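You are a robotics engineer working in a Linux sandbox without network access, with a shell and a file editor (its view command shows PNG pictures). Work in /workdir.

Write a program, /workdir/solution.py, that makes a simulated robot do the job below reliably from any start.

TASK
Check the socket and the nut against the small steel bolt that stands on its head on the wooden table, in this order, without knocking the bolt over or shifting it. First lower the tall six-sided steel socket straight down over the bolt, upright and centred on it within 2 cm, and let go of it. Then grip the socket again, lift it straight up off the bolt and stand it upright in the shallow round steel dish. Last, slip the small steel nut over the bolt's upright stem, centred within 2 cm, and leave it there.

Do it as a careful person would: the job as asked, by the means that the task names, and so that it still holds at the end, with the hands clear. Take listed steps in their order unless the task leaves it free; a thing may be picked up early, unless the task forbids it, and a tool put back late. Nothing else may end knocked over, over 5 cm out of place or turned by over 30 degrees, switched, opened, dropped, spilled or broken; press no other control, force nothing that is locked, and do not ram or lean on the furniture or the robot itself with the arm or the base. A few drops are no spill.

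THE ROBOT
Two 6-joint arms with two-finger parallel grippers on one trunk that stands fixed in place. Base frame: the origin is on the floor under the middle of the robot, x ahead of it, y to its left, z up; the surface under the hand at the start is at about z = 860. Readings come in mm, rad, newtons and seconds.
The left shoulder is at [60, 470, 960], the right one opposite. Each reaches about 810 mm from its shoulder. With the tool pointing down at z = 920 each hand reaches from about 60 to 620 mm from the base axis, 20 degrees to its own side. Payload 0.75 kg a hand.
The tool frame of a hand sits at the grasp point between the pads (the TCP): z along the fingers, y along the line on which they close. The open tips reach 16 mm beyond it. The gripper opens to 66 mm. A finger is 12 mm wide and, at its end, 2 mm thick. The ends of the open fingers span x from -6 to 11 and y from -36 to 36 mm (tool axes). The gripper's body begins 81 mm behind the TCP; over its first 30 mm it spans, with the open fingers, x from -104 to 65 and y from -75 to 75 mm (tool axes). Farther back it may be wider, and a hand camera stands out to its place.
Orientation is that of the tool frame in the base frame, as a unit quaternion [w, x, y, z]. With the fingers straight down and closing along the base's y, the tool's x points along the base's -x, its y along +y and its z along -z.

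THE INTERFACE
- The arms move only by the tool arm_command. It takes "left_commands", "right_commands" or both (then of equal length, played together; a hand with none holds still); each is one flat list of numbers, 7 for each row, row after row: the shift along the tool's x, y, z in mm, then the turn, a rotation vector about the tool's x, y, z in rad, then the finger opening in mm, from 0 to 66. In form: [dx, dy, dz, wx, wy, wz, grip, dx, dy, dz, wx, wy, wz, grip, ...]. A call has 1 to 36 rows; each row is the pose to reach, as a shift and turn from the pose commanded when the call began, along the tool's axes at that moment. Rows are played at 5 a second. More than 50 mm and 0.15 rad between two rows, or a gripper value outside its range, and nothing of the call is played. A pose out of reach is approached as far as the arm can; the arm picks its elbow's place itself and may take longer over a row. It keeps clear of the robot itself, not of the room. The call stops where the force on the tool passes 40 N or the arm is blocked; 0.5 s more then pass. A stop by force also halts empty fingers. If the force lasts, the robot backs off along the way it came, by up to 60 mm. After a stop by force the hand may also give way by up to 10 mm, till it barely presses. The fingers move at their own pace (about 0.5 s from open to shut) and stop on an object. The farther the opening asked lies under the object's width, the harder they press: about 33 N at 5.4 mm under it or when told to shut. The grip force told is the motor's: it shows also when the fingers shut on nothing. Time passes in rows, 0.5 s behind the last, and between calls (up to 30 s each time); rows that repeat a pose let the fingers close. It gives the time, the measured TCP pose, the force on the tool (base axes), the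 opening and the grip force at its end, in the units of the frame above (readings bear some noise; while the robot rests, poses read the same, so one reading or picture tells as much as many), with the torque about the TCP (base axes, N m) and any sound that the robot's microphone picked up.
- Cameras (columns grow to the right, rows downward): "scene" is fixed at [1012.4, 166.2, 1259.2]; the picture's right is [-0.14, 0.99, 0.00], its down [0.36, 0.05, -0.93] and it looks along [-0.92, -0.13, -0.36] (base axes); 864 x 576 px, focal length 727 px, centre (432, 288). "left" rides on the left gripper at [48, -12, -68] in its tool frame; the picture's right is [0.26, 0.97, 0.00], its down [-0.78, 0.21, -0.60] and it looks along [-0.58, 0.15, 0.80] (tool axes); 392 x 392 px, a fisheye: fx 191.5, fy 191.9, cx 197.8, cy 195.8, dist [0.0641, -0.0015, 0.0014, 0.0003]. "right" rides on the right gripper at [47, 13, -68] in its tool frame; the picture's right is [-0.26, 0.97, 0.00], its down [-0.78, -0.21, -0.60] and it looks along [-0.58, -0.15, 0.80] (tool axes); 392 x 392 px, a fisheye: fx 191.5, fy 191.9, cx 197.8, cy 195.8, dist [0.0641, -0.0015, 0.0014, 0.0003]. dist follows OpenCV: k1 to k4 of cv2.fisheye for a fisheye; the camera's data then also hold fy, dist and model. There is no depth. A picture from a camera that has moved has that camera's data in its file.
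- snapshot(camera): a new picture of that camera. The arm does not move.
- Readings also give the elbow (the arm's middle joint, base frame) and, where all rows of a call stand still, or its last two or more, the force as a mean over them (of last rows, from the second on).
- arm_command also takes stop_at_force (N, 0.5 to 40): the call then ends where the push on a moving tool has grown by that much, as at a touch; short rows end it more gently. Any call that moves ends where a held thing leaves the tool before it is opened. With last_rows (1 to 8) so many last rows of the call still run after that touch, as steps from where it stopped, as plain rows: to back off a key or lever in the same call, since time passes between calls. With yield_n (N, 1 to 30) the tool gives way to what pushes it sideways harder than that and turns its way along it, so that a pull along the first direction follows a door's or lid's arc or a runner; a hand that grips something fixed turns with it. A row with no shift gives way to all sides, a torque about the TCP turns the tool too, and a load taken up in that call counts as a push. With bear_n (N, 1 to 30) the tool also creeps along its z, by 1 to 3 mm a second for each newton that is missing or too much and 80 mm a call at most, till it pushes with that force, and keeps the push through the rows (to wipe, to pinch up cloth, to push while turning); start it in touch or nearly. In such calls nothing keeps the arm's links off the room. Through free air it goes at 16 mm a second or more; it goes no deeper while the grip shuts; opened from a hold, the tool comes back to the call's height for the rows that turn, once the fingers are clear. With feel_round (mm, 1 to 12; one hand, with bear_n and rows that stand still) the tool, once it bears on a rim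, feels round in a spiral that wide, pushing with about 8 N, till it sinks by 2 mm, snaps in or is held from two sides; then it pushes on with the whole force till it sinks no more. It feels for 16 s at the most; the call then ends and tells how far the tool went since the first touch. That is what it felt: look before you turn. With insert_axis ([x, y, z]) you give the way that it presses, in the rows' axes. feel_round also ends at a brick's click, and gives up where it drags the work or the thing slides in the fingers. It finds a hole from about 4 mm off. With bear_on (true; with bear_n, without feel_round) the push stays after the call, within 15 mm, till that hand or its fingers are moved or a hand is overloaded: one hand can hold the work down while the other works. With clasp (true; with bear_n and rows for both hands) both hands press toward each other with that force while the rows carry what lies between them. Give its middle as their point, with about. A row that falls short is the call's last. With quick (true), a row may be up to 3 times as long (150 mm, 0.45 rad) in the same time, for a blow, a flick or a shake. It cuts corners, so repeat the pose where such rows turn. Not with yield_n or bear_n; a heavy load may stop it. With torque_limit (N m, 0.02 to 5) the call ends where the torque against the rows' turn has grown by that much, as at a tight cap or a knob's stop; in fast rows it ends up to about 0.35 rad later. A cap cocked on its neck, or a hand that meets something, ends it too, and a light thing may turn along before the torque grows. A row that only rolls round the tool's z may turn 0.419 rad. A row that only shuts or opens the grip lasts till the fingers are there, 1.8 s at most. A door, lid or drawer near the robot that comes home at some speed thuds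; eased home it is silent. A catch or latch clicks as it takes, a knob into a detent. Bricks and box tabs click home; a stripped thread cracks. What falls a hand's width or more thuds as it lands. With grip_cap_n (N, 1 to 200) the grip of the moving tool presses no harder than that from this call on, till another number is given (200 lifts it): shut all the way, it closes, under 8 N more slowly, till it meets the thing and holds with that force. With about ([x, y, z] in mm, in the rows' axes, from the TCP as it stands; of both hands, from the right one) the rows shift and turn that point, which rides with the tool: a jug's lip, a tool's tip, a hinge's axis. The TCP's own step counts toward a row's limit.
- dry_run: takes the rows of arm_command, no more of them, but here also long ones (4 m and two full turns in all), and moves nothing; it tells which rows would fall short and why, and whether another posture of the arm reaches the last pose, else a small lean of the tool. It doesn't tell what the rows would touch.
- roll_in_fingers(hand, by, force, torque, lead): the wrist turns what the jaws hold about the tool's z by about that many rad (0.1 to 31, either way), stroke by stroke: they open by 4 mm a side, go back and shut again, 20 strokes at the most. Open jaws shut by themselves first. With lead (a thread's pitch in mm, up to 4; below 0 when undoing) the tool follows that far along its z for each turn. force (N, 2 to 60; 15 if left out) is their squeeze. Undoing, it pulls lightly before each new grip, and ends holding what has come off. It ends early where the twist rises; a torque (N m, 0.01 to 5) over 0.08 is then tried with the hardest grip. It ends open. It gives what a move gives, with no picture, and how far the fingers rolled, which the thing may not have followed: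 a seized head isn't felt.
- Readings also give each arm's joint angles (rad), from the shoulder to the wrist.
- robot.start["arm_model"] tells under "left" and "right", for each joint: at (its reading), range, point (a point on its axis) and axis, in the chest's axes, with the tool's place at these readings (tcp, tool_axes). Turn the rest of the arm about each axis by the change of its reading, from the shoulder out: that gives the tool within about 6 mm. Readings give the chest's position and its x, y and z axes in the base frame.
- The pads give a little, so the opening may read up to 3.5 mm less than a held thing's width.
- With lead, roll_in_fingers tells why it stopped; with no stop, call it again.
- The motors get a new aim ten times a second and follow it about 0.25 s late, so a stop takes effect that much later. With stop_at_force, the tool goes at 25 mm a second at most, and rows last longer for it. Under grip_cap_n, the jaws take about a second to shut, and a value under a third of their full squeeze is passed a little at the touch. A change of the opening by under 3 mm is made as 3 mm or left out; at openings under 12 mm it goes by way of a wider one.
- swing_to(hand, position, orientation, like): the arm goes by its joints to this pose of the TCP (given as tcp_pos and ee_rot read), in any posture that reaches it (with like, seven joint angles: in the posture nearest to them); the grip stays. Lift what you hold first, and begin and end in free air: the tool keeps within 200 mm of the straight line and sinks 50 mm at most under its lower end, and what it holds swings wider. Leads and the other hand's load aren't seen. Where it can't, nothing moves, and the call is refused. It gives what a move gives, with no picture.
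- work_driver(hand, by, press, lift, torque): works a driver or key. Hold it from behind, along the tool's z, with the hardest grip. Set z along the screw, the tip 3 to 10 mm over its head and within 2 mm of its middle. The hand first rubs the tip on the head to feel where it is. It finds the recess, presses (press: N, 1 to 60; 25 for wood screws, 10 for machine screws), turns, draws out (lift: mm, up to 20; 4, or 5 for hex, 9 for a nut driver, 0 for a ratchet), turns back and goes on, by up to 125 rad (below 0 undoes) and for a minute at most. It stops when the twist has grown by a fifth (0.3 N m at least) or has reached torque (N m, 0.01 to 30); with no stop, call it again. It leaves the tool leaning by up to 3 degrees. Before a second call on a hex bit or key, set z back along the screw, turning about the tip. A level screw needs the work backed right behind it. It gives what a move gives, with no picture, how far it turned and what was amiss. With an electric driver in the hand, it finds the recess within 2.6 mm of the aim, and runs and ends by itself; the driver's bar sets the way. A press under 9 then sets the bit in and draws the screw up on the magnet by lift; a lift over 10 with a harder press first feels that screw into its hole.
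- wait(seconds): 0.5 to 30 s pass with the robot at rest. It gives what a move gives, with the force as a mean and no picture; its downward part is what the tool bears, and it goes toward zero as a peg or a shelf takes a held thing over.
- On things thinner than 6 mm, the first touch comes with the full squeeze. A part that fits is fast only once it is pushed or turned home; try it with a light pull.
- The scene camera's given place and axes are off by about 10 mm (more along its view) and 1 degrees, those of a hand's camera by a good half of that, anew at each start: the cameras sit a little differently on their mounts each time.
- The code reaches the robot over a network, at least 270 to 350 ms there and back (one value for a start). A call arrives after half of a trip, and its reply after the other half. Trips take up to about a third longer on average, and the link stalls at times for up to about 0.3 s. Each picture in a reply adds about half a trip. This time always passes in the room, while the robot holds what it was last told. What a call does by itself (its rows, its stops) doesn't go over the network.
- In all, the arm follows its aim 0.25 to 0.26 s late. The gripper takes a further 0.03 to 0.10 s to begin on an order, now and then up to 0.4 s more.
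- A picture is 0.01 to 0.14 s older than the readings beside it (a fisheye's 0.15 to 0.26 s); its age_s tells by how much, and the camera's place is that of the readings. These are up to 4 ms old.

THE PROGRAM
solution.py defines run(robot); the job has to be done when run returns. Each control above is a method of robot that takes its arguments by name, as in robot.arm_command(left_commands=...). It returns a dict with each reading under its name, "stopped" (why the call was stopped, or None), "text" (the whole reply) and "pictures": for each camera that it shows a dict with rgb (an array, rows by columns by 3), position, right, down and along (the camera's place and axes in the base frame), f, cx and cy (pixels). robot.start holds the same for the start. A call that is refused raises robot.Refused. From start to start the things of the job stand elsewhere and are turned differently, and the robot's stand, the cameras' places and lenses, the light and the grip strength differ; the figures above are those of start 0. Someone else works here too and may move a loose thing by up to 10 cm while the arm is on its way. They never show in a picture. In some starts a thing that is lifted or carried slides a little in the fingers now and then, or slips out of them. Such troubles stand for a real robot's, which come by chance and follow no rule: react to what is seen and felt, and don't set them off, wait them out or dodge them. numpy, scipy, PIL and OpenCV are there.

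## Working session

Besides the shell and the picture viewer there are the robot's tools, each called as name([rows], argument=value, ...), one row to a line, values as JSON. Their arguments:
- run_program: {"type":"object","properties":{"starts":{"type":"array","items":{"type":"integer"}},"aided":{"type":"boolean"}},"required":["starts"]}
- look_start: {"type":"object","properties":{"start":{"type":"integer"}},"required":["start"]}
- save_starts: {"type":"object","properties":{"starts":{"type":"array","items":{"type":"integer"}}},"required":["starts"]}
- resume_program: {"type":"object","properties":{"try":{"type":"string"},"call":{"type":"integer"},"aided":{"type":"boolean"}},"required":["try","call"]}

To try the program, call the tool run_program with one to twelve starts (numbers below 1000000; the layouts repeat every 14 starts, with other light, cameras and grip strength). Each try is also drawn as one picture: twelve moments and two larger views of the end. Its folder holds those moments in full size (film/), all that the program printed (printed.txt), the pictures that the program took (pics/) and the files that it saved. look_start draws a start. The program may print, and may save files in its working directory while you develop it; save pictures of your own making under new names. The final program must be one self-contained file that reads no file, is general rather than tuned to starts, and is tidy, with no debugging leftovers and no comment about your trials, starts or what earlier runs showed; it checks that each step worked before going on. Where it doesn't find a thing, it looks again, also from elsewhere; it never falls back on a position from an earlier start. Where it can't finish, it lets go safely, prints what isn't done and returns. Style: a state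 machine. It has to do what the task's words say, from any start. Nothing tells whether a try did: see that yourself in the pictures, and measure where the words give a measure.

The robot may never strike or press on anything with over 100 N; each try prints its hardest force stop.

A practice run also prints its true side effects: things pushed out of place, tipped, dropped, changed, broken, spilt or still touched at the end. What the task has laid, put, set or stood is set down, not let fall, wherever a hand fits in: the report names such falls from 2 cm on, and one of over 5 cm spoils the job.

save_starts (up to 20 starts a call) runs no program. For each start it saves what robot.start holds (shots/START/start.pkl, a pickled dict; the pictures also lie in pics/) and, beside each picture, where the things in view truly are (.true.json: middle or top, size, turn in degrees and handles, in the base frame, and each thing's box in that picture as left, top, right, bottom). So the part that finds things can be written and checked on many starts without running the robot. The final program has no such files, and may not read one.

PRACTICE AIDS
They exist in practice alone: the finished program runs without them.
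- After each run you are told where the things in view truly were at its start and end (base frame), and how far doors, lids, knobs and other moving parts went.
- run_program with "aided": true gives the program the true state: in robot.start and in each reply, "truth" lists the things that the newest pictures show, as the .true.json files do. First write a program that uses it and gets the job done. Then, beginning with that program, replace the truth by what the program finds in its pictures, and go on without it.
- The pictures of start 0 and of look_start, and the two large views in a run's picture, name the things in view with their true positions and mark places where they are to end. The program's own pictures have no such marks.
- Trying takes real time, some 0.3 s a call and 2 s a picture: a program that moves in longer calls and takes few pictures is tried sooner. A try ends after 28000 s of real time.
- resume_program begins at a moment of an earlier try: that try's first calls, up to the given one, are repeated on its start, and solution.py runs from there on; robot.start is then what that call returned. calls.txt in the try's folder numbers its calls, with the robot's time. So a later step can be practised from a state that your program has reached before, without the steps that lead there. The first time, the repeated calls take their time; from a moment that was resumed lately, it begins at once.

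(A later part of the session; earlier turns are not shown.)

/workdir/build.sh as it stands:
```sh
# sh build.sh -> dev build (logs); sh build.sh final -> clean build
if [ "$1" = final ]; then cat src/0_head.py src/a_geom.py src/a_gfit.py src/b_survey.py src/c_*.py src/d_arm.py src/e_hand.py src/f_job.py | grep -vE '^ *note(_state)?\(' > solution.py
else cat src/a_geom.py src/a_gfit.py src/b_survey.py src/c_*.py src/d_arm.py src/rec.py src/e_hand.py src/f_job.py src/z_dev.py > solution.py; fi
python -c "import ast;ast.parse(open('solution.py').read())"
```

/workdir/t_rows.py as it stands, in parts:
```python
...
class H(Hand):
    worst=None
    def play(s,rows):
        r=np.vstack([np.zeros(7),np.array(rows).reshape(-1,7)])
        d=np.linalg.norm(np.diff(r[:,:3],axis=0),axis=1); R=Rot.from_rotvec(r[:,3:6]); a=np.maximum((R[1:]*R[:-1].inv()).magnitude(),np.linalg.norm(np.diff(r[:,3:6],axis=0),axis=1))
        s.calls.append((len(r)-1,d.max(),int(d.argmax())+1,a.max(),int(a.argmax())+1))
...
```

```bash
cd /workdir && cat src/c_things.py src/a_gfit.py
```

```text
# ---------------------------------------------------------------- the things of the job

PAD = np.array([4.3, 0.0, 11.0])          # the point between the pads that is put on a thing's axis
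TOE = np.array([9.9, 0.0, 16.0])          # the lowest corner of a leaning fingertip


def ring(radius, z, count):
    angles = np.arange(count + 1) * 2 * np.pi / count
    return np.column_stack([radius * np.cos(angles), radius * np.sin(angles), np.full(count + 1, z)])


def hexagon(across_flats, z):
    return ring(across_flats / np.sqrt(3), z, 6)[:, [1, 0, 2]][::-1]


def circle(radius, z, count):
    return pieces(ring(radius / np.cos(np.pi / count) ** (2 / 3), z, count), 1, 0.0)


def facing(ends, eye):
    """How far the upright side under each piece is turned toward the eye."""
    middle = ends.mean(1)
    return (unit(middle * [1, 1, 0]) * unit(eye - middle)).sum(1)


def rim_score(views, plane, rim, sigma, dark=False):
    """How clearly a level rim (in pieces), or a dark patch within it, shows about each point of a level grid of 1 mm."""
    total, middles = np.zeros((2,) + plane.shape[:2], np.float32), rim.mean(1)
    for view in views:
        where = view.project(plane + UP * middles[0, 2])
        seen = cv2.erode(sample(view.free, where, cv2.INTER_NEAREST), None).astype(np.float32)
        slope = np.gradient(blur(sample(view.grey, where, cv2.INTER_CUBIC), sigma))
        for middle, (x, y) in zip(middles, normals(rim[..., :2]).astype(np.float32)):
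            out, along = x * slope[0] + y * slope[1], x * slope[1] - y * slope[0]
            edge = np.sqrt(abs(out)) * (np.sign(out) if dark else 1) - np.sqrt(abs(along))
            shift = np.float32([[1, 0, -middle[1]], [0, 1, -middle[0]]])
            total += [cv2.warpAffine(part, shift, seen.shape[::-1]) for part in (seen * edge, seen)]
    return total[0] / (total[1] + 1.5 * len(rim))


def glint_score(views, plane, heights):
    """How much more contrast than bare wood shows at these heights over each point of a level grid of 1 mm."""
    total, seen = 0.0, 0.0
    for view in views:
        grey = view.image.mean(2)
        grey = np.log(grey + np.median(grey[view.free > 0]))
        contrast = np.sqrt(blur(abs(grey - blur(grey, 2.5)), 0.8))
        contrast /= np.percentile(contrast[view.free > 0], 30)
        for z in heights:
            where = view.project(plane[::2, ::2] + UP * z)
            free = sample(view.free, where, cv2.INTER_NEAREST)
            total, seen = total + free * (sample(contrast, where) - 1), seen + free
    return cv2.resize((total / (seen + len(heights))).astype(np.float32), plane.shape[1::-1])


def apart(score, radius):
    """The score less the highest one found `radius` away: high where a thing stands by itself."""
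    return score - cv2.dilate(score, cv2.circle(np.zeros((2 * radius + 1,) * 2, np.uint8), (radius, radius), radius, 1))


class Shape:
    """A thing in its own frame: the origin is the middle of its foot and z points up.
    edges(eye) gives the pieces of its outline, which of them border on a dark hole and which are in sight.
    clue(views, plane) scores each point of a level grid of 1 mm: about 1 where the thing stands in plain sight."""

    turns = np.radians(np.arange(0.0, 60.0, 5.0))
    twists = [0.0]          # further turns from which its outline is fitted, where the best one is hard to tell
    slack = 1.0          # how loosely the edges in a picture may follow the outline
    faintness = 0.0          # allowance for an outline that hardly stands out from the wood

    def __init__(self, name, width, height):
        self.name, self.width, self.height = name, width, height
        self.radius = width / np.sqrt(3)

    def body(self):
        return np.vstack([ring(self.radius + 1, z, 12) for z in (0.0, self.height)])


class Prism(Shape):
    """A six-sided piece of steel with a dark hole in its top and a dark bore in its foot."""

    def __init__(self, name, width, height, bore, grip_height, leeway):
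        super().__init__(name, width, height)
        self.hole, self.bore, self.grip_height = 0.45 * width, bore, grip_height
        self.leeway = leeway          # how far it may slide in the fingers before it is taken anew

    def grasp(self, lean):
        """Its pose in the tool's axes when it is gripped across two flats at this lean."""
        R = pointing(0.0, lean)
        return Pose(np.r_[-(R @ PAD)[:2], self.grip_height - (R @ TOE)[2]], R).inverse()

    def clue(self, views, plane):
        return (rim_score(views, plane, circle(0.525 * self.width, self.height, 16), 0.95)
                + rim_score(views, plane, circle(0.525 * self.hole, self.height, 16), 0.8, dark=True)) / 0.3

    def edges(self, eye, turned=0.05):
        holes = [pieces(hexagon(self.hole, self.height)[::-1], 1, 0.15), pieces(hexagon(self.bore, 0.0), 1, 0.15)]
        top, foot = pieces(hexagon(self.width, self.height), 2), pieces(hexagon(self.width, 0.0), 2)
        corners = np.stack([hexagon(self.width, z)[:6] for z in (0.0, self.height)], 1)
        upright = pieces(corners, int(self.height / 20) + 1, 0.2).reshape(-1, 2, 3)
        above, below = unit(eye - UP * self.height)[2] > 0.2, unit(eye)[2] < -0.2
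        in_sight = np.r_[[above] * 6, [below] * 6, above | (facing(top, eye) > 0), below | (facing(foot, eye) > 0.25),
                         facing(upright, eye) > turned]
        ends = np.concatenate([*holes, top, foot, upright])
        return ends, np.arange(len(ends)) < 12, in_sight


class Fallen(Shape):
    """A prism on its side. Here the origin is under its middle, and x runs from its foot to its top."""

    turns = np.radians(np.arange(0.0, 360.0, 2.0))

    def __init__(self, prism):
        super().__init__("fallen " + prism.name, prism.width, prism.width)
        self.prism = prism
        self.inside = Pose([-prism.height / 2, 0.0, prism.width / 2], turn([0.0, np.pi / 2, 0.0]) @ turn(UP * np.pi / 6))

    def clue(self, views, plane):
        x, y, z = self.prism.height / 2, self.width / 2, self.width / 2 + self.radius / 2
        ridge = pieces([[-x, 0, z + self.radius / 2], [x, 0, z + self.radius / 2]], 5, 0.0)
        border = pieces([[x, y, z], [-x, y, z], [-x, -y, z], [x, -y, z], [x, y, z]], 3, 0.0)
        score = np.max([sum(rim_score(views, plane, rim @ turn(UP * yaw).T, 1.3) for rim in (ridge, border, border))
                        for yaw in self.turns[:90:4]], 0)
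        return apart(score, 50) / 0.28

    def edges(self, eye):
        ends, rising, in_sight = self.prism.edges(self.inside.inner(eye), -0.35)
        ends = self.inside.outer(ends)
        return ends, rising, in_sight & (ends[..., 2].max(1) > 1)


class Bolt(Shape):
    """Stands on its head. Its flat tip and the head's bevel make true edges; the shiny sides do not."""

    head, tip, faintness = 6.5, 7.8, 0.08
    twists = np.radians([0, 10, -10, 20, -20])

    def clue(self, views, plane):
        return apart(glint_score(views, plane, np.arange(4.0, self.height, 6.0)), 20) / 2.2

    def past_stem(self, ends, eye):
        """Which pieces the stem does not hide from the eye."""
        middle = ends.mean(1)
        ray = eye - middle
        nearest = -(middle * ray)[:, :2].sum(1) / (ray[:, :2] ** 2).sum(1)
        nearest = np.clip(nearest, 0, (self.height - middle[:, 2]) / ray[:, 2])
        return np.linalg.norm((middle + ray * nearest[:, None])[:, :2], axis=1) > self.tip / 2 + 1

    def edges(self, eye):
        corners = np.stack([hexagon(self.width - 2.9, self.head), hexagon(self.width, self.head - 1.3)])
        head = np.concatenate([*pieces(corners, 2, 0.08), *pieces(corners[:, :6].swapaxes(0, 1), 1, 0.1)])
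        turned = facing(head, eye) > np.repeat([-1.0, 0.1], [12, 18])
        ends = np.concatenate([circle(self.tip / 2, self.height, 10), head])
        return ends, np.zeros(len(ends), bool), np.r_[[True] * 10, self.past_stem(head, eye) & turned]


class Seated(Shape):
    """The nut on the bolt's head, partly hidden by the stem."""

    def edges(self, eye):
        ends, rising, in_sight = NUT.edges(eye)
        in_sight &= ~rising & BOLT.past_stem(ends + UP * BOLT.head, eye + UP * BOLT.head)
        ends = np.concatenate([ends, circle(BOLT.tip / 2, BOLT.height - BOLT.head, 6)])
        return ends, np.zeros(len(ends), bool), np.r_[in_sight, [True] * 6]


class Dish(Shape):
    turns, slack, floor = [0.0], 2.2, 4.0

    def __init__(self, name, width, height):
        super().__init__(name, width, height)
        self.radius = width / 2

    def clue(self, views, plane):
        return rim_score(views, plane, circle(self.radius, self.height, 32), 1.6) / 0.12

    def edges(self, eye):
        return circle(self.radius, self.height, 36), np.zeros(36, bool), np.ones(36, bool)


SOCKET = Prism("socket", 27.0, 64.0, 21.0, 12.0, 18.0)
NUT = Prism("nut", 19.0, 9.5, 8.5, 1.8, 0.6)
BOLT = Bolt("bolt", 16.0, 31.6)
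DISH = Dish("dish", 109.0, 26.0)
SEATED = Seated("nut on the bolt", NUT.width, NUT.height)
FALLEN = Fallen(SOCKET)


def likely_places(shape, views, middle, reach):
    """Scores and places, best first, where the shape may stand within `reach` of the middle."""
    steps = np.arange(-reach - shape.radius, reach + shape.radius)
    plane = (np.r_[middle[:2], TABLE_Z] + lattice(steps, steps, [0.0])).reshape(len(steps), -1, 3)
    score = shape.clue(views, plane)
    peaks = np.argwhere(score == cv2.dilate(score, np.ones((21, 21), np.uint8)))
    best = tuple(peaks[np.argsort(-score[tuple(peaks.T)])[:8]].T)
    return list(zip(score[best], plane[best]))


def outline_in(view, shape, pose):
    ends, rising, in_sight = shape.edges(pose.inner(view.pose.p))
    ends = view.project(pose.outer(ends))
    return view.image, ends, rising, in_sight & view.shows(ends).all(1)


def best_place(shape, views, near, radius, step):
    """The place and turn, on a grid about `near`, at which the shape's outline meets the most edges."""
    shifts = lattice(*[np.arange(-radius, radius + 0.01, step)] * 2, [0.0])
    turns = shape.turns[::3] if step > 0.5 else shape.turns
    score = np.zeros((len(turns), len(shifts)))
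    for view in views:
        for row, yaw in enumerate(turns):
            pose = standing(near, yaw)
            ends, rising, in_sight = shape.edges(pose.inner(view.pose.p))
            ends = pose.outer(ends[in_sight])
            middle = view.project(ends.mean(1) + shifts[:, None])
            half = np.diff(view.project(ends), axis=1) / 2 * [[-1], [1]]
            strength = edge_score(view.image, middle[:, :, None] + half, rising[in_sight])
            seen = sample(view.free, middle, cv2.INTER_NEAREST)
            score[row] += (np.where(seen, np.sqrt(np.clip(strength, 0, 16)), 1.0) - 1.0).sum(1)
    row, column = np.unravel_index(score.argmax(), score.shape)
    return near + shifts[column], turns[row]


def measure(shape, views, near, radius):
    """The pose of the shape standing within `radius` of `near`, and the share of its outline that is seen."""
    if radius > 2:
        near, _ = best_place(shape, views, near, radius, max(0.75, shape.width / 50))
    near, yaw = best_place(shape, views, near, 1.5, 0.25)

    def outline(x):
        return [outline_in(view, shape, standing([x[0], x[1], near[2]], x[2])) for view in views]
    fits = [fit_outline(outline, [near[0], near[1], yaw + twist], [1.0, 1.0, 0.15], (1.5, 1.5, 1.0, 1.0), shape.slack)
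            for twist in shape.twists]
    x = max(fits, key=lambda fit: fit[1])[0]
    return standing([x[0], x[1], near[2]], x[2]), fits[0][1]


class Hold:
    """A thing between the fingers, seen in one view. Poses are in the tool's axes; x is a change of the pose `held`."""

    def __init__(self, shape, view, tool, held):
        self.shape, self.view, self.tool, self.held = shape, view, tool, held
        self.pivot = Pose(held.inner(PAD) * UP, np.eye(3))

    def pose(self, x):
        return self.held * (self.pivot + x) * self.pivot.inverse()

    def outline(self, x, shifts=np.zeros(3)):
        pose = self.pose(x)
        ends, _, in_sight = self.shape.edges((self.tool * pose).inner(self.view.pose.p))
        ends = pose.outer(ends) + shifts @ self.held.R.T
        between_pads = abs(ends[..., 1]).max(-1) < self.view.gap / 2 - 0.3
        ends = self.view.project(self.tool.outer(ends))
        return [(self.view.image, ends, False, in_sight & (between_pads | self.view.shows(ends).all(-1)))]

    def fit(self, guess, spread):
        return fit_outline(self.outline, guess, spread, (2.0, 1.5, 1.0))

    def resting(self):
        """Its pose just after the grip, which can only have shifted it over the table."""
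        return self.pose(self.fit(np.zeros(6), [0.5, 0.5, 0.02, 0.002, 0.003, 0.03])[0])

    def best_near(self, x, depth):
        """The score and the change, near x and up to `depth` higher, that suit the picture best."""
        shifts = lattice(np.linspace(-0.1, 0.1, 13) * self.shape.height, [0.0], np.linspace(0, depth, 8))
        image, ends, _, in_sight = self.outline(x, shifts[:, None, None])[0]
        score = (in_sight * (np.sqrt(np.clip(edge_score(image, ends, False), 0, 16)) - 1.5)).sum(1)
        return score.max(), x + np.r_[shifts[score.argmax()], 0, 0, 0]

    def slides(self):
        """For each stretch of the way down between the pads, the likeliest slide and swing."""
        size = self.shape.height
        for drop in np.arange(-0.9, 0.05, 0.1) * size:
            found = [self.best_near(np.array([0, 0, drop, 0, swing, 0]), 0.09 * size)
                     for swing in np.arange(-0.3, 0.31, 0.05)]
            yield max(found, key=first)[1]

    def landed(self, floor):
        """The change by which it would have come to stand on the floor."""
        pose = self.tool * self.held
        drop = floor - pose.p[2] + self.pivot.p[2] * (1 - pose.R[2, 2])
        return self.best_near(np.array([0, 0, drop - 1, 0, -np.arcsin(pose.R[2, 0]), 0]), 2.0)[1]

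    def lifted(self, floor):
        """Its pose now, the same `held` if it has not moved, and the share of its outline that is seen there."""
        x, met = self.fit(np.zeros(6), [0.05, 0.2, 0.5, 0.003, 0.02, 0.01])
        note("held", self.shape.name, x, met)
        if met < 0.72:
            fits = [(met + 0.12, x, met)]
            for bonus, guess in [(0.15, self.landed(floor))] + [(0.0, guess) for guess in self.slides()]:
                x, met = self.fit(guess, [1.0, 0.5, 1.0, 0.02, 0.05, 0.03])
                if -0.9 * self.shape.height < x[2] and (self.tool * self.pose(x)).p[2] > floor - 3:
                    fits.append((met + bonus - abs(x[4]) / 2, x, met))
                    note("held", self.shape.name, x, met, bonus)
            _, x, met = max(fits, key=first)
        return self.pose(x) if abs(x[[0, 2]]).max() > 0.8 or abs(x[4]) > 0.04 else self.held, met


# ---------------------------------------------------------------- fitting outlines to pictures

def pieces(corners, count, margin=0.12):
    """Cuts the line through the corners into `count` short pieces a side: an array of pairs of ends."""
    corners = np.asarray(corners, float)
    cuts = np.linspace(margin, 1 - margin, count + 1)[:, None]
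    points = corners[..., :-1, None, :] * (1 - cuts) + corners[..., 1:, None, :] * cuts
    return np.stack([points[..., :-1, :], points[..., 1:, :]], -2).reshape(*corners.shape[:-2], -1, 2, corners.shape[-1])


def normals(ends):
    """Across each piece, toward its left as one follows it in the picture."""
    along = unit(ends[..., 1, :] - ends[..., 0, :] + 1e-9)
    return np.stack([along[..., 1], -along[..., 0]], -1)


def slopes(image, ends, offsets):
    """How steeply each colour rises across each piece, at these offsets from it in pixels."""
    share = np.linspace(0.07, 0.93, 7)[:, None]
    line = ends[:, None, 0] * (1 - share) + ends[:, None, 1] * share
    aside = np.concatenate([offsets - 0.5, offsets + 0.5])
    where = line[:, None] + normals(ends)[:, None, None] * aside[:, None, None]
    values = sample(image, where.reshape(len(ends), -1, 2), cv2.INTER_CUBIC)
    values = values.reshape(len(ends), 2, len(offsets), len(share), -1).mean(3)
    return values[:, 1] - values[:, 0]


def find_edges(image, ends, rising, reach):
    """The offset and the steepness of the nearest strong edge at each piece.
    Where `rising` is set, only edges that grow brighter along the normal count."""
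    offsets = np.arange(-reach - 0.5, reach + 0.51, 0.25)
    slope = slopes(image, ends, offsets)
    steep = np.where(np.reshape(rising, (-1, 1)), np.maximum(slope.mean(2), 0), np.sqrt((slope ** 2).mean(2)))
    before, here, after = steep[:, :-4], steep[:, 2:-2], steep[:, 4:]
    peaks = (here >= steep[:, 1:-3]) & (here > steep[:, 3:-1]) & (2 * here > before + after)
    best = (peaks * here * np.exp(-0.5 * (offsets[2:-2] / reach) ** 2)).argmax(1)
    before, here, after, found = [a[np.arange(len(ends)), best] for a in (before, here, after, peaks)]
    fine = 0.25 * (after - before) / np.maximum(2 * here - before - after, 1e-6)
    return offsets[2:-2][best] + np.clip(fine, -0.25, 0.25), here * found


def fit_outline(outline, guess, spread, reaches, slack=1.0):
    """Adjusts the parameters of outline(x) until it lies on edges in the pictures.
    outline gives a list of (image, ends of pieces in pixels, rising, which pieces are in sight).
    Returns the parameters and the share of the pieces in sight that met an edge."""
    x, spread = np.array(guess, float), np.array(spread, float)

    def middles(values):
        return np.concatenate([ends.mean(1) for _, ends, _, _ in outline(values)])
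    for reach in slack * np.array(reaches):
        parts = outline(x)
        offset, steep = np.concatenate([find_edges(*part[:3], reach) for part in parts], 1)
        ends, in_sight = [np.concatenate([part[i] for part in parts]) for i in (1, 3)]
        length = np.linalg.norm(ends[:, 1] - ends[:, 0], axis=1)
        noise = np.hypot(0.15, 2.5 / (steep * np.sqrt(length) + 1e-3))
        weight = in_sight / noise
        J = np.column_stack([((middles(x + step) - ends.mean(1)) * normals(ends)).sum(1) * 100
                             for step in np.diag(spread / 100)])
        prior, step, trust = (guess - x) / spread, np.zeros(len(x)), weight / np.hypot(1, offset / reach)
        for _ in range(8):
            A = J * trust[:, None]
            step = np.linalg.solve(A.T @ A + np.eye(len(x)), A.T @ (offset * trust) + prior)
            misfit = offset - J @ step
            trust = weight / np.hypot(1, misfit / np.maximum(1.5 * noise, reach / 6))
        x += step * spread
    met = in_sight & (abs(misfit) < 0.7 * slack) & (steep > 1.5 * slack)
    return x, met.sum() / max(in_sight.sum(), 12)


def edge_score(image, ends, rising):
    """How well each of many outlines (outlines by pieces by 2 by 2, in pixels) lies on edges, piece by piece."""
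    batches = [np.array_split(v, len(ends) // 30000 + 1) for v in (ends.mean(2), normals(ends) * 0.7)]
    slope = np.concatenate([sample(image, middle + aside) - sample(image, middle - aside)
                            for middle, aside in zip(*batches)]) / 1.4
    return np.where(rising, slope.mean(2), np.sqrt((slope ** 2).mean(2)))


def lattice(*axes):
    return np.stack(np.meshgrid(*axes, indexing="ij"), -1).reshape(-1, len(axes))
```

```bash
cd /workdir && sed -i "s#f='src/#f='#" /tmp/e1.py && python /tmp/e1.py && grep -n "\.play(" src/*.py && sh build.sh final && python t_lint.py && sed -i 's/def play(s,rows):/def play(s,rows,aim):\n        s.aim=aim/' t_rows.py && python t_rows.py solution.py; diff final_v2.py solution.py
```

```text
src/d_arm.py:77:            self.play([v for step in steps for v in (*step.p, *turn_vector(step.R), self.grip)], part[-1])
src/d_arm.py:120:        self.play([v for opening in openings for v in (0, 0, 0, 0, 0, 0, opening)], self.aim)
src/e_hand.py:50:        super().play(rows, aim)
edges unused {'eye'}
attrs set()
1731 lines; long: []
[]
0 of 128 refused; most rows, mm, rad: [27.   44.54  0.09]
991c991,992
<     def play(self, rows):
---
>     def play(self, rows, aim):
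>         """Plays rows that end with the motors' aims at `aim`."""
996a998
>         self.aim = self.q.copy() if reply["stopped"] else aim
998d999
<             self.aim = self.q.copy()
1003,1010c1004,1013
<         """Plays rows that take the motors' aims through these joint angles."""
<         start = self.kin.pose(self.aim).inverse()
<         rows = []
<         for aim in aims:
<             step = start * self.kin.pose(aim)
<             rows += [*step.p, *turn_vector(step.R), self.grip]
<         self.play(rows)
<         self.aim = aims[-1]
---
>         """Takes the motors' aims through these joint angles, in rows and calls no longer than the robot allows."""
>         fine = []
>         for last, aim in zip([self.aim] + aims, aims):
>             way = self.kin.pose(aim) - self.kin.pose(last)
>             count = int(max(np.linalg.norm(way[:3]) / 45, np.linalg.norm(way[3:]) / 0.13)) + 1
>             fine += list(np.linspace(last, aim, count + 1)[1:])
>         for row in range(0, len(fine), 36):
>             part, start = fine[row:row + 36], self.kin.pose(self.aim).inverse()
>             steps = [start * self.kin.pose(aim) for aim in part]
>             self.play([v for step in steps for v in (*step.p, *turn_vector(step.R), self.grip)], part[-1])
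1053c1056
<         self.play([v for opening in openings for v in (0, 0, 0, 0, 0, 0, opening)])
---
>         self.play([v for opening in openings for v in (0, 0, 0, 0, 0, 0, opening)], self.aim)
1105,1106c1108,1109
<     def play(self, rows):
<         super().play(rows)
---
>     def play(self, rows, aim):
>         super().play(rows, aim)
```

```bash
cd /workdir && cp solution.py final_v3.py
```

```text
(no output)
```

run_program(starts=[146,133,134,135,136,137,138])

```text
start 146: the program ran to its end; ended at 447 s after 214 calls; force stops 0; side effects: none; picture: runs/037_start146/film.png
truly, at the start (base frame, mm): deep plug socket middle [450.0, 173.0, 892.0], turned 65.0 degrees; bolt middle [555.0, 6.0, 876.0], turned -165.0 degrees; parts dish middle [644.0, 153.0, 873.0], turned -17.0 degrees; nut middle [432.0, -64.0, 865.0], turned -149.0 degrees; mixing cup middle [350.0, -250.0, 911.0], turned -90.0 degrees; shop rag middle [352.0, -322.0, 865.0], its own corners [[393.0, -308.0, 861.0], [387.0, -305.0, 862.0], [377.0, -303.0, 861.0], [383.0, -273.0, 865.0]], 33% lying open; two-cycle oil bottle cap middle [550.0, -250.0, 1004.0], turned -90.0 degrees; two-cycle oil bottle middle [550.0, -250.0, 935.0], turned -90.0 degrees; stir stick middle [290.0, -380.0, 863.0], turned -90.0 degrees; rubber stamp middle [670.0, 250.0, 899.0], turned 180.0 degrees; service card middle [650.0, 350.0, 861.0], turned 180.0 degrees; coolant overflow tank middle [660.0, -130.0, 920.0], turned -90.0 degrees; coolant bottle cap middle [610.0, -360.0, 1004.0], turned -90.0 degrees
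truly, at the end (base frame, mm): deep plug socket middle [450.0, 173.0, 892.0], turned 65.0 degrees; bolt middle [555.0, 6.0, 876.0], turned -165.0 degrees; parts dish middle [644.0, 153.0, 873.0], turned -17.0 degrees; nut middle [432.0, -64.0, 865.0], turned -149.0 degrees; mixing cup middle [350.0, -250.0, 911.0], turned -90.0 degrees; stir stick middle [290.0, -380.0, 863.0], turned -90.0 degrees; shop rag middle [352.0, -322.0, 865.0], its own corners [[393.0, -308.0, 861.0], [387.0, -305.0, 862.0], [377.0, -303.0, 861.0], [383.0, -273.0, 865.0]], 33% lying open; mixing fuel bottle cap middle [500.0, -460.0, 1004.0], turned -90.0 degrees; two-cycle oil bottle cap middle [550.0, -250.0, 1004.0], turned -90.0 degrees; mixing fuel bottle middle [500.0, -460.0, 935.0], turned -90.0 degrees; two-cycle oil bottle middle [550.0, -250.0, 935.0], turned -90.0 degrees; coolant bottle cap middle [610.0, -360.0, 1004.0], turned -90.0 degrees
Trouble: the bolt is not seen where it was expected.
Trouble: the bolt is not seen where it was expected.
Trouble: the bolt is not seen where it was expected.
Trouble: the bolt is not seen where it was expected.
Trouble: the bolt is not seen where it was expected.
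Trouble: the bolt is not seen where it was expected.
Trouble: the bolt is not seen where it was expected.
Trouble: the bolt is not seen where it was expected.
Not done: lower the socket over the bolt.
Not done: stand the socket in the dish.
Not done: slip the nut over the bolt.

start 133: the program ran to its end; ended at 352 s after 184 calls; force stops 0; side effects: none; picture: runs/037_start133/film.png
truly, at the start (base frame, mm): deep plug socket middle [292.0, 103.0, 892.0], turned -79.0 degrees; bolt middle [425.0, -17.0, 876.0], turned -44.0 degrees; parts dish middle [574.0, 65.0, 873.0], turned 115.0 degrees; nut middle [321.0, -88.0, 865.0], turned -28.0 degrees; mixing cup middle [300.0, -250.0, 911.0], turned -90.0 degrees; two-cycle oil bottle cap middle [500.0, -250.0, 1004.0], turned -90.0 degrees; two-cycle oil bottle middle [500.0, -250.0, 935.0], turned -90.0 degrees; shop rag middle [302.0, -322.0, 865.0], its own corners [[343.0, -308.0, 861.0], [337.0, -305.0, 862.0], [327.0, -303.0, 861.0], [333.0, -273.0, 865.0]], 33% lying open; stir stick middle [240.0, -380.0, 863.0], turned -90.0 degrees; coolant overflow tank middle [610.0, -130.0, 920.0], turned -90.0 degrees; rubber stamp middle [620.0, 250.0, 899.0], turned 180.0 degrees; service card middle [600.0, 350.0, 861.0], turned 180.0 degrees; mixing fuel bottle cap middle [450.0, -460.0, 1004.0], turned -90.0 degrees; coolant bottle middle [560.0, -360.0, 935.0], turned -90.0 degrees; mixing fuel bottle middle [450.0, -460.0, 935.0], turned -90.0 degrees
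truly, at the end (base frame, mm): deep plug socket middle [572.0, 65.0, 896.0], turned -39.0 degrees; bolt middle [425.0, -18.0, 876.0], turned -45.0 degrees; parts dish middle [574.0, 65.0, 873.0], turned 115.0 degrees; nut middle [425.0, -18.0, 871.0], turned 16.0 degrees; mixing cup middle [300.0, -250.0, 911.0], turned -90.0 degrees; stir stick middle [240.0, -380.0, 863.0], turned -90.0 degrees; shop rag middle [302.0, -322.0, 865.0], its own corners [[343.0, -308.0, 861.0], [337.0, -305.0, 862.0], [327.0, -303.0, 861.0], [333.0, -273.0, 865.0]], 33% lying open; mixing fuel bottle cap middle [450.0, -460.0, 1004.0], turned -90.0 degrees; two-cycle oil bottle cap middle [500.0, -250.0, 1004.0], turned -90.0 degrees; mixing fuel bottle middle [450.0, -460.0, 935.0], turned -90.0 degrees; two-cycle oil bottle middle [500.0, -250.0, 935.0], turned -90.0 degrees; coolant bottle cap middle [560.0, -360.0, 1004.0], turned -90.0 degrees; coolant bottle middle [560.0, -360.0, 935.0], turned -90.0 degrees
Done: lower the socket over the bolt (0.6 mm off centre).
Done: stand the socket in the dish (1.6 mm off centre).
Done: slip the nut over the bolt (0.6 mm off centre).

start 134: the program ran to its end; ended at 698 s after 362 calls; force stops 0; side effects: none; picture: runs/037_start134/film.png
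truly, at the start (base frame, mm): deep plug socket middle [307.0, 48.0, 892.0], turned -54.0 degrees; bolt middle [480.0, -60.0, 876.0], turned 28.0 degrees; parts dish middle [437.0, 123.0, 873.0], turned 153.0 degrees; nut middle [311.0, -93.0, 865.0], turned -156.0 degrees; mixing cup middle [300.0, -300.0, 911.0], turned -90.0 degrees; two-cycle oil bottle cap middle [500.0, -300.0, 1004.0], turned -90.0 degrees; two-cycle oil bottle middle [500.0, -300.0, 935.0], turned -90.0 degrees; shop rag middle [302.0, -372.0, 865.0], its own corners [[343.0, -358.0, 861.0], [337.0, -355.0, 862.0], [327.0, -353.0, 861.0], [333.0, -323.0, 865.0]], 33% lying open; coolant overflow tank middle [610.0, -180.0, 920.0], turned -90.0 degrees; stir stick middle [240.0, -430.0, 863.0], turned -90.0 degrees; rubber stamp middle [620.0, 200.0, 899.0], turned -180.0 degrees; coolant bottle cap middle [560.0, -410.0, 1004.0], turned -90.0 degrees; service card middle [600.0, 300.0, 861.0], turned -180.0 degrees
truly, at the end (base frame, mm): deep plug socket middle [437.0, 124.0, 896.0], turned -84.0 degrees; bolt middle [479.0, -59.0, 876.0], turned 29.0 degrees; parts dish middle [437.0, 123.0, 873.0], turned 153.0 degrees; nut middle [479.0, -59.0, 871.0], turned 149.0 degrees; mixing cup middle [300.0, -300.0, 911.0], turned -90.0 degrees; stir stick middle [240.0, -430.0, 863.0], turned -90.0 degrees; shop rag middle [302.0, -372.0, 865.0], its own corners [[343.0, -358.0, 861.0], [337.0, -355.0, 862.0], [327.0, -353.0, 861.0], [333.0, -323.0, 865.0]], 33% lying open; two-cycle oil bottle cap middle [500.0, -300.0, 1004.0], turned -90.0 degrees; mixing fuel bottle cap middle [450.0, -510.0, 1004.0], turned -90.0 degrees; two-cycle oil bottle middle [500.0, -300.0, 935.0], turned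 -90.0 degrees; mixing fuel bottle middle [450.0, -510.0, 935.0], turned -90.0 degrees; coolant bottle cap middle [560.0, -410.0, 1004.0], turned -90.0 degrees; coolant bottle middle [560.0, -410.0, 935.0], turned -90.0 degrees
Done: lower the socket over the bolt (1.2 mm off centre).
Done: stand the socket in the dish (0.5 mm off centre).
Trouble: the nut does not go over the bolt.
Done: slip the nut over the bolt (0.5 mm off centre).

start 135: the program ran to its end; ended at 380 s after 201 calls; force stops 0; side effects: none; picture: runs/037_start135/film.png
truly, at the start (base frame, mm): deep plug socket middle [310.0, 218.0, 892.0], turned 176.0 degrees; bolt middle [384.0, 198.0, 876.0], turned 126.0 degrees; parts dish middle [549.0, 84.0, 873.0], turned 135.0 degrees; nut middle [310.0, 68.0, 865.0], turned 25.0 degrees; mixing fuel bottle cap middle [500.0, -410.0, 1004.0], turned -90.0 degrees; mixing fuel bottle middle [500.0, -410.0, 935.0], turned -90.0 degrees; stir stick middle [290.0, -330.0, 863.0], turned -90.0 degrees; shop rag middle [352.0, -272.0, 865.0], its own corners [[393.0, -258.0, 861.0], [387.0, -255.0, 862.0], [377.0, -253.0, 861.0], [383.0, -223.0, 865.0]], 33% lying open; coolant bottle cap middle [610.0, -310.0, 1004.0], turned -90.0 degrees; coolant bottle middle [610.0, -310.0, 935.0], turned -90.0 degrees; mixing cup middle [350.0, -200.0, 911.0], turned -90.0 degrees; two-cycle oil bottle cap middle [550.0, -200.0, 1004.0], turned -90.0 degrees; two-cycle oil bottle middle [550.0, -200.0, 935.0], turned -90.0 degrees; service card middle [650.0, 400.0, 861.0], turned -180.0 degrees; rubber stamp middle [670.0, 300.0, 899.0], turned -180.0 degrees
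truly, at the end (base frame, mm): deep plug socket middle [548.0, 84.0, 896.0], turned -146.0 degrees; bolt middle [384.0, 198.0, 876.0], turned 129.0 degrees; parts dish middle [549.0, 84.0, 873.0], turned 135.0 degrees; nut middle [384.0, 198.0, 871.0], turned 9.0 degrees; stir stick middle [290.0, -330.0, 863.0], turned -90.0 degrees; mixing cup middle [350.0, -200.0, 911.0], turned -90.0 degrees; shop rag middle [352.0, -272.0, 865.0], its own corners [[393.0, -258.0, 861.0], [387.0, -255.0, 862.0], [377.0, -253.0, 861.0], [383.0, -223.0, 865.0]], 33% lying open; mixing fuel bottle cap middle [500.0, -410.0, 1004.0], turned -90.0 degrees; mixing fuel bottle middle [500.0, -410.0, 935.0], turned -90.0 degrees; two-cycle oil bottle cap middle [550.0, -200.0, 1004.0], turned -90.0 degrees; coolant bottle cap middle [610.0, -310.0, 1004.0], turned -90.0 degrees; two-cycle oil bottle middle [550.0, -200.0, 935.0], turned -90.0 degrees
Done: lower the socket over the bolt (1.8 mm off centre).
Done: stand the socket in the dish (0.2 mm off centre).
Done: slip the nut over the bolt (0.4 mm off centre).

start 136: the program ran to its end; ended at 687 s after 379 calls; force stops 0; side effects: none; picture: runs/037_start136/film.png
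truly, at the start (base frame, mm): deep plug socket middle [245.0, 217.0, 892.0], turned -74.0 degrees; bolt middle [315.0, -3.0, 876.0], turned 175.0 degrees; parts dish middle [496.0, 173.0, 873.0], turned -29.0 degrees; nut middle [263.0, -50.0, 865.0], turned 98.0 degrees; mixing cup middle [300.0, -250.0, 911.0], turned -90.0 degrees; two-cycle oil bottle cap middle [500.0, -250.0, 1004.0], turned -90.0 degrees; two-cycle oil bottle middle [500.0, -250.0, 935.0], turned -90.0 degrees; shop rag middle [302.0, -322.0, 865.0], its own corners [[343.0, -308.0, 861.0], [337.0, -305.0, 862.0], [327.0, -303.0, 861.0], [333.0, -273.0, 865.0]], 33% lying open; coolant overflow tank middle [610.0, -130.0, 920.0], turned -90.0 degrees; rubber stamp middle [620.0, 250.0, 899.0], turned -180.0 degrees; stir stick middle [240.0, -380.0, 863.0], turned -90.0 degrees; service card middle [600.0, 350.0, 861.0], turned -180.0 degrees; coolant bottle cap middle [560.0, -360.0, 1004.0], turned -90.0 degrees; mixing fuel bottle cap middle [450.0, -460.0, 1004.0], turned -90.0 degrees; coolant bottle middle [560.0, -360.0, 935.0], turned -90.0 degrees
truly, at the end (base frame, mm): deep plug socket middle [497.0, 172.0, 896.0], turned -35.0 degrees; bolt middle [315.0, -4.0, 876.0], turned 174.0 degrees; parts dish middle [496.0, 173.0, 873.0], turned -29.0 degrees; nut middle [315.0, -4.0, 871.0], turned 54.0 degrees; mixing cup middle [300.0, -250.0, 911.0], turned -90.0 degrees; stir stick middle [240.0, -380.0, 863.0], turned -90.0 degrees; shop rag middle [302.0, -322.0, 865.0], its own corners [[343.0, -308.0, 861.0], [337.0, -305.0, 862.0], [327.0, -303.0, 861.0], [333.0, -273.0, 865.0]], 33% lying open; mixing fuel bottle cap middle [450.0, -460.0, 1004.0], turned -90.0 degrees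; two-cycle oil bottle cap middle [500.0, -250.0, 1004.0], turned -90.0 degrees; mixing fuel bottle middle [450.0, -460.0, 935.0], turned -90.0 degrees; two-cycle oil bottle middle [500.0, -250.0, 935.0], turned -90.0 degrees; coolant bottle cap middle [560.0, -360.0, 1004.0], turned -90.0 degrees; coolant bottle middle [560.0, -360.0, 935.0], turned -90.0 degrees
Done: lower the socket over the bolt (0.5 mm off centre).
Done: stand the socket in the dish (1.5 mm off centre).
Trouble: the nut does not go over the bolt.
Done: slip the nut over the bolt (0.5 mm off centre).

start 137: the program ran to its end; ended at 390 s after 198 calls; force stops 0; side effects: none; picture: runs/037_start137/film.png
truly, at the start (base frame, mm): deep plug socket middle [310.0, 168.0, 892.0], turned 62.0 degrees; bolt middle [376.0, 53.0, 876.0], turned -126.0 degrees; parts dish middle [576.0, 159.0, 873.0], turned -162.0 degrees; nut middle [226.0, -54.0, 865.0], turned 125.0 degrees; mixing cup middle [300.0, -200.0, 911.0], turned -90.0 degrees; two-cycle oil bottle cap middle [500.0, -200.0, 1004.0], turned -90.0 degrees; shop rag middle [302.0, -272.0, 865.0], its own corners [[343.0, -258.0, 861.0], [337.0, -255.0, 862.0], [327.0, -253.0, 861.0], [333.0, -223.0, 865.0]], 33% lying open; two-cycle oil bottle middle [500.0, -200.0, 935.0], turned -90.0 degrees; stir stick middle [240.0, -330.0, 863.0], turned -90.0 degrees; rubber stamp middle [620.0, 300.0, 899.0], turned 180.0 degrees; coolant overflow tank middle [610.0, -80.0, 920.0], turned -90.0 degrees; service card middle [600.0, 400.0, 861.0], turned 180.0 degrees; coolant bottle cap middle [560.0, -310.0, 1004.0], turned -90.0 degrees; coolant bottle middle [560.0, -310.0, 935.0], turned -90.0 degrees;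 mixing fuel bottle middle [450.0, -410.0, 935.0], turned -90.0 degrees
truly, at the end (base frame, mm): deep plug socket middle [576.0, 157.0, 896.0], turned 89.0 degrees; bolt middle [376.0, 52.0, 876.0], turned -127.0 degrees; parts dish middle [576.0, 159.0, 873.0], turned -162.0 degrees; nut middle [377.0, 52.0, 871.0], turned 113.0 degrees; stir stick middle [240.0, -330.0, 863.0], turned -90.0 degrees; mixing cup middle [300.0, -200.0, 911.0], turned -90.0 degrees; mixing fuel bottle cap middle [450.0, -410.0, 1004.0], turned -90.0 degrees; shop rag middle [302.0, -272.0, 865.0], its own corners [[343.0, -258.0, 861.0], [337.0, -255.0, 862.0], [327.0, -253.0, 861.0], [333.0, -223.0, 865.0]], 33% lying open; mixing fuel bottle middle [450.0, -410.0, 935.0], turned -90.0 degrees; two-cycle oil bottle cap middle [500.0, -200.0, 1004.0], turned -90.0 degrees; coolant bottle cap middle [560.0, -310.0, 1004.0], turned -90.0 degrees; two-cycle oil bottle middle [500.0, -200.0, 935.0], turned -90.0 degrees; coolant bottle middle [560.0, -310.0, 935.0], turned -90.0 degrees
Done: lower the socket over the bolt (0.1 mm off centre).
Done: stand the socket in the dish (1.9 mm off centre).
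Done: slip the nut over the bolt (0.7 mm off centre).

start 138: the program ran to its end; ended at 559 s after 273 calls; force stops 0; side effects: none; picture: runs/037_start138/film.png
truly, at the start (base frame, mm): deep plug socket middle [344.0, 106.0, 892.0], turned 34.0 degrees; bolt middle [389.0, -114.0, 876.0], turned 40.0 degrees; parts dish middle [390.0, 252.0, 873.0], turned -99.0 degrees; nut middle [256.0, -174.0, 865.0], turned 28.0 degrees; mixing cup middle [300.0, -250.0, 911.0], turned -90.0 degrees; two-cycle oil bottle cap middle [500.0, -250.0, 1004.0], turned -90.0 degrees; shop rag middle [302.0, -322.0, 865.0], its own corners [[343.0, -308.0, 861.0], [337.0, -305.0, 862.0], [327.0, -303.0, 861.0], [333.0, -273.0, 865.0]], 33% lying open; two-cycle oil bottle middle [500.0, -250.0, 935.0], turned -90.0 degrees; stir stick middle [240.0, -380.0, 863.0], turned -90.0 degrees; coolant overflow tank middle [610.0, -130.0, 920.0], turned -90.0 degrees; coolant bottle cap middle [560.0, -360.0, 1004.0], turned -90.0 degrees; mixing fuel bottle cap middle [450.0, -460.0, 1004.0], turned -90.0 degrees; rubber stamp middle [620.0, 250.0, 899.0], turned 180.0 degrees; coolant bottle middle [560.0, -360.0, 935.0], turned -90.0 degrees; mixing fuel bottle middle [450.0, -460.0, 935.0], turned -90.0 degrees
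truly, at the end (base frame, mm): deep plug socket middle [390.0, 252.0, 896.0], turned 69.0 degrees; bolt middle [389.0, -111.0, 876.0], turned 40.0 degrees; parts dish middle [390.0, 252.0, 873.0], turned -99.0 degrees; nut middle [388.0, -111.0, 871.0], turned 40.0 degrees; mixing cup middle [300.0, -250.0, 911.0], turned -90.0 degrees; stir stick middle [240.0, -380.0, 863.0], turned -90.0 degrees; shop rag middle [302.0, -322.0, 865.0], its own corners [[343.0, -308.0, 861.0], [337.0, -305.0, 862.0], [327.0, -303.0, 861.0], [333.0, -273.0, 865.0]], 33% lying open; mixing fuel bottle cap middle [450.0, -460.0, 1004.0], turned -90.0 degrees; two-cycle oil bottle cap middle [500.0, -250.0, 1004.0], turned -90.0 degrees; mixing fuel bottle middle [450.0, -460.0, 935.0], turned -90.0 degrees; two-cycle oil bottle middle [500.0, -250.0, 935.0], turned -90.0 degrees; coolant bottle middle [560.0, -360.0, 935.0], turned -90.0 degrees
Done: lower the socket over the bolt (0.6 mm off centre).
Done: stand the socket in the dish (0.5 mm off centre).
Done: slip the nut over the bolt (0.8 mm off centre).
```

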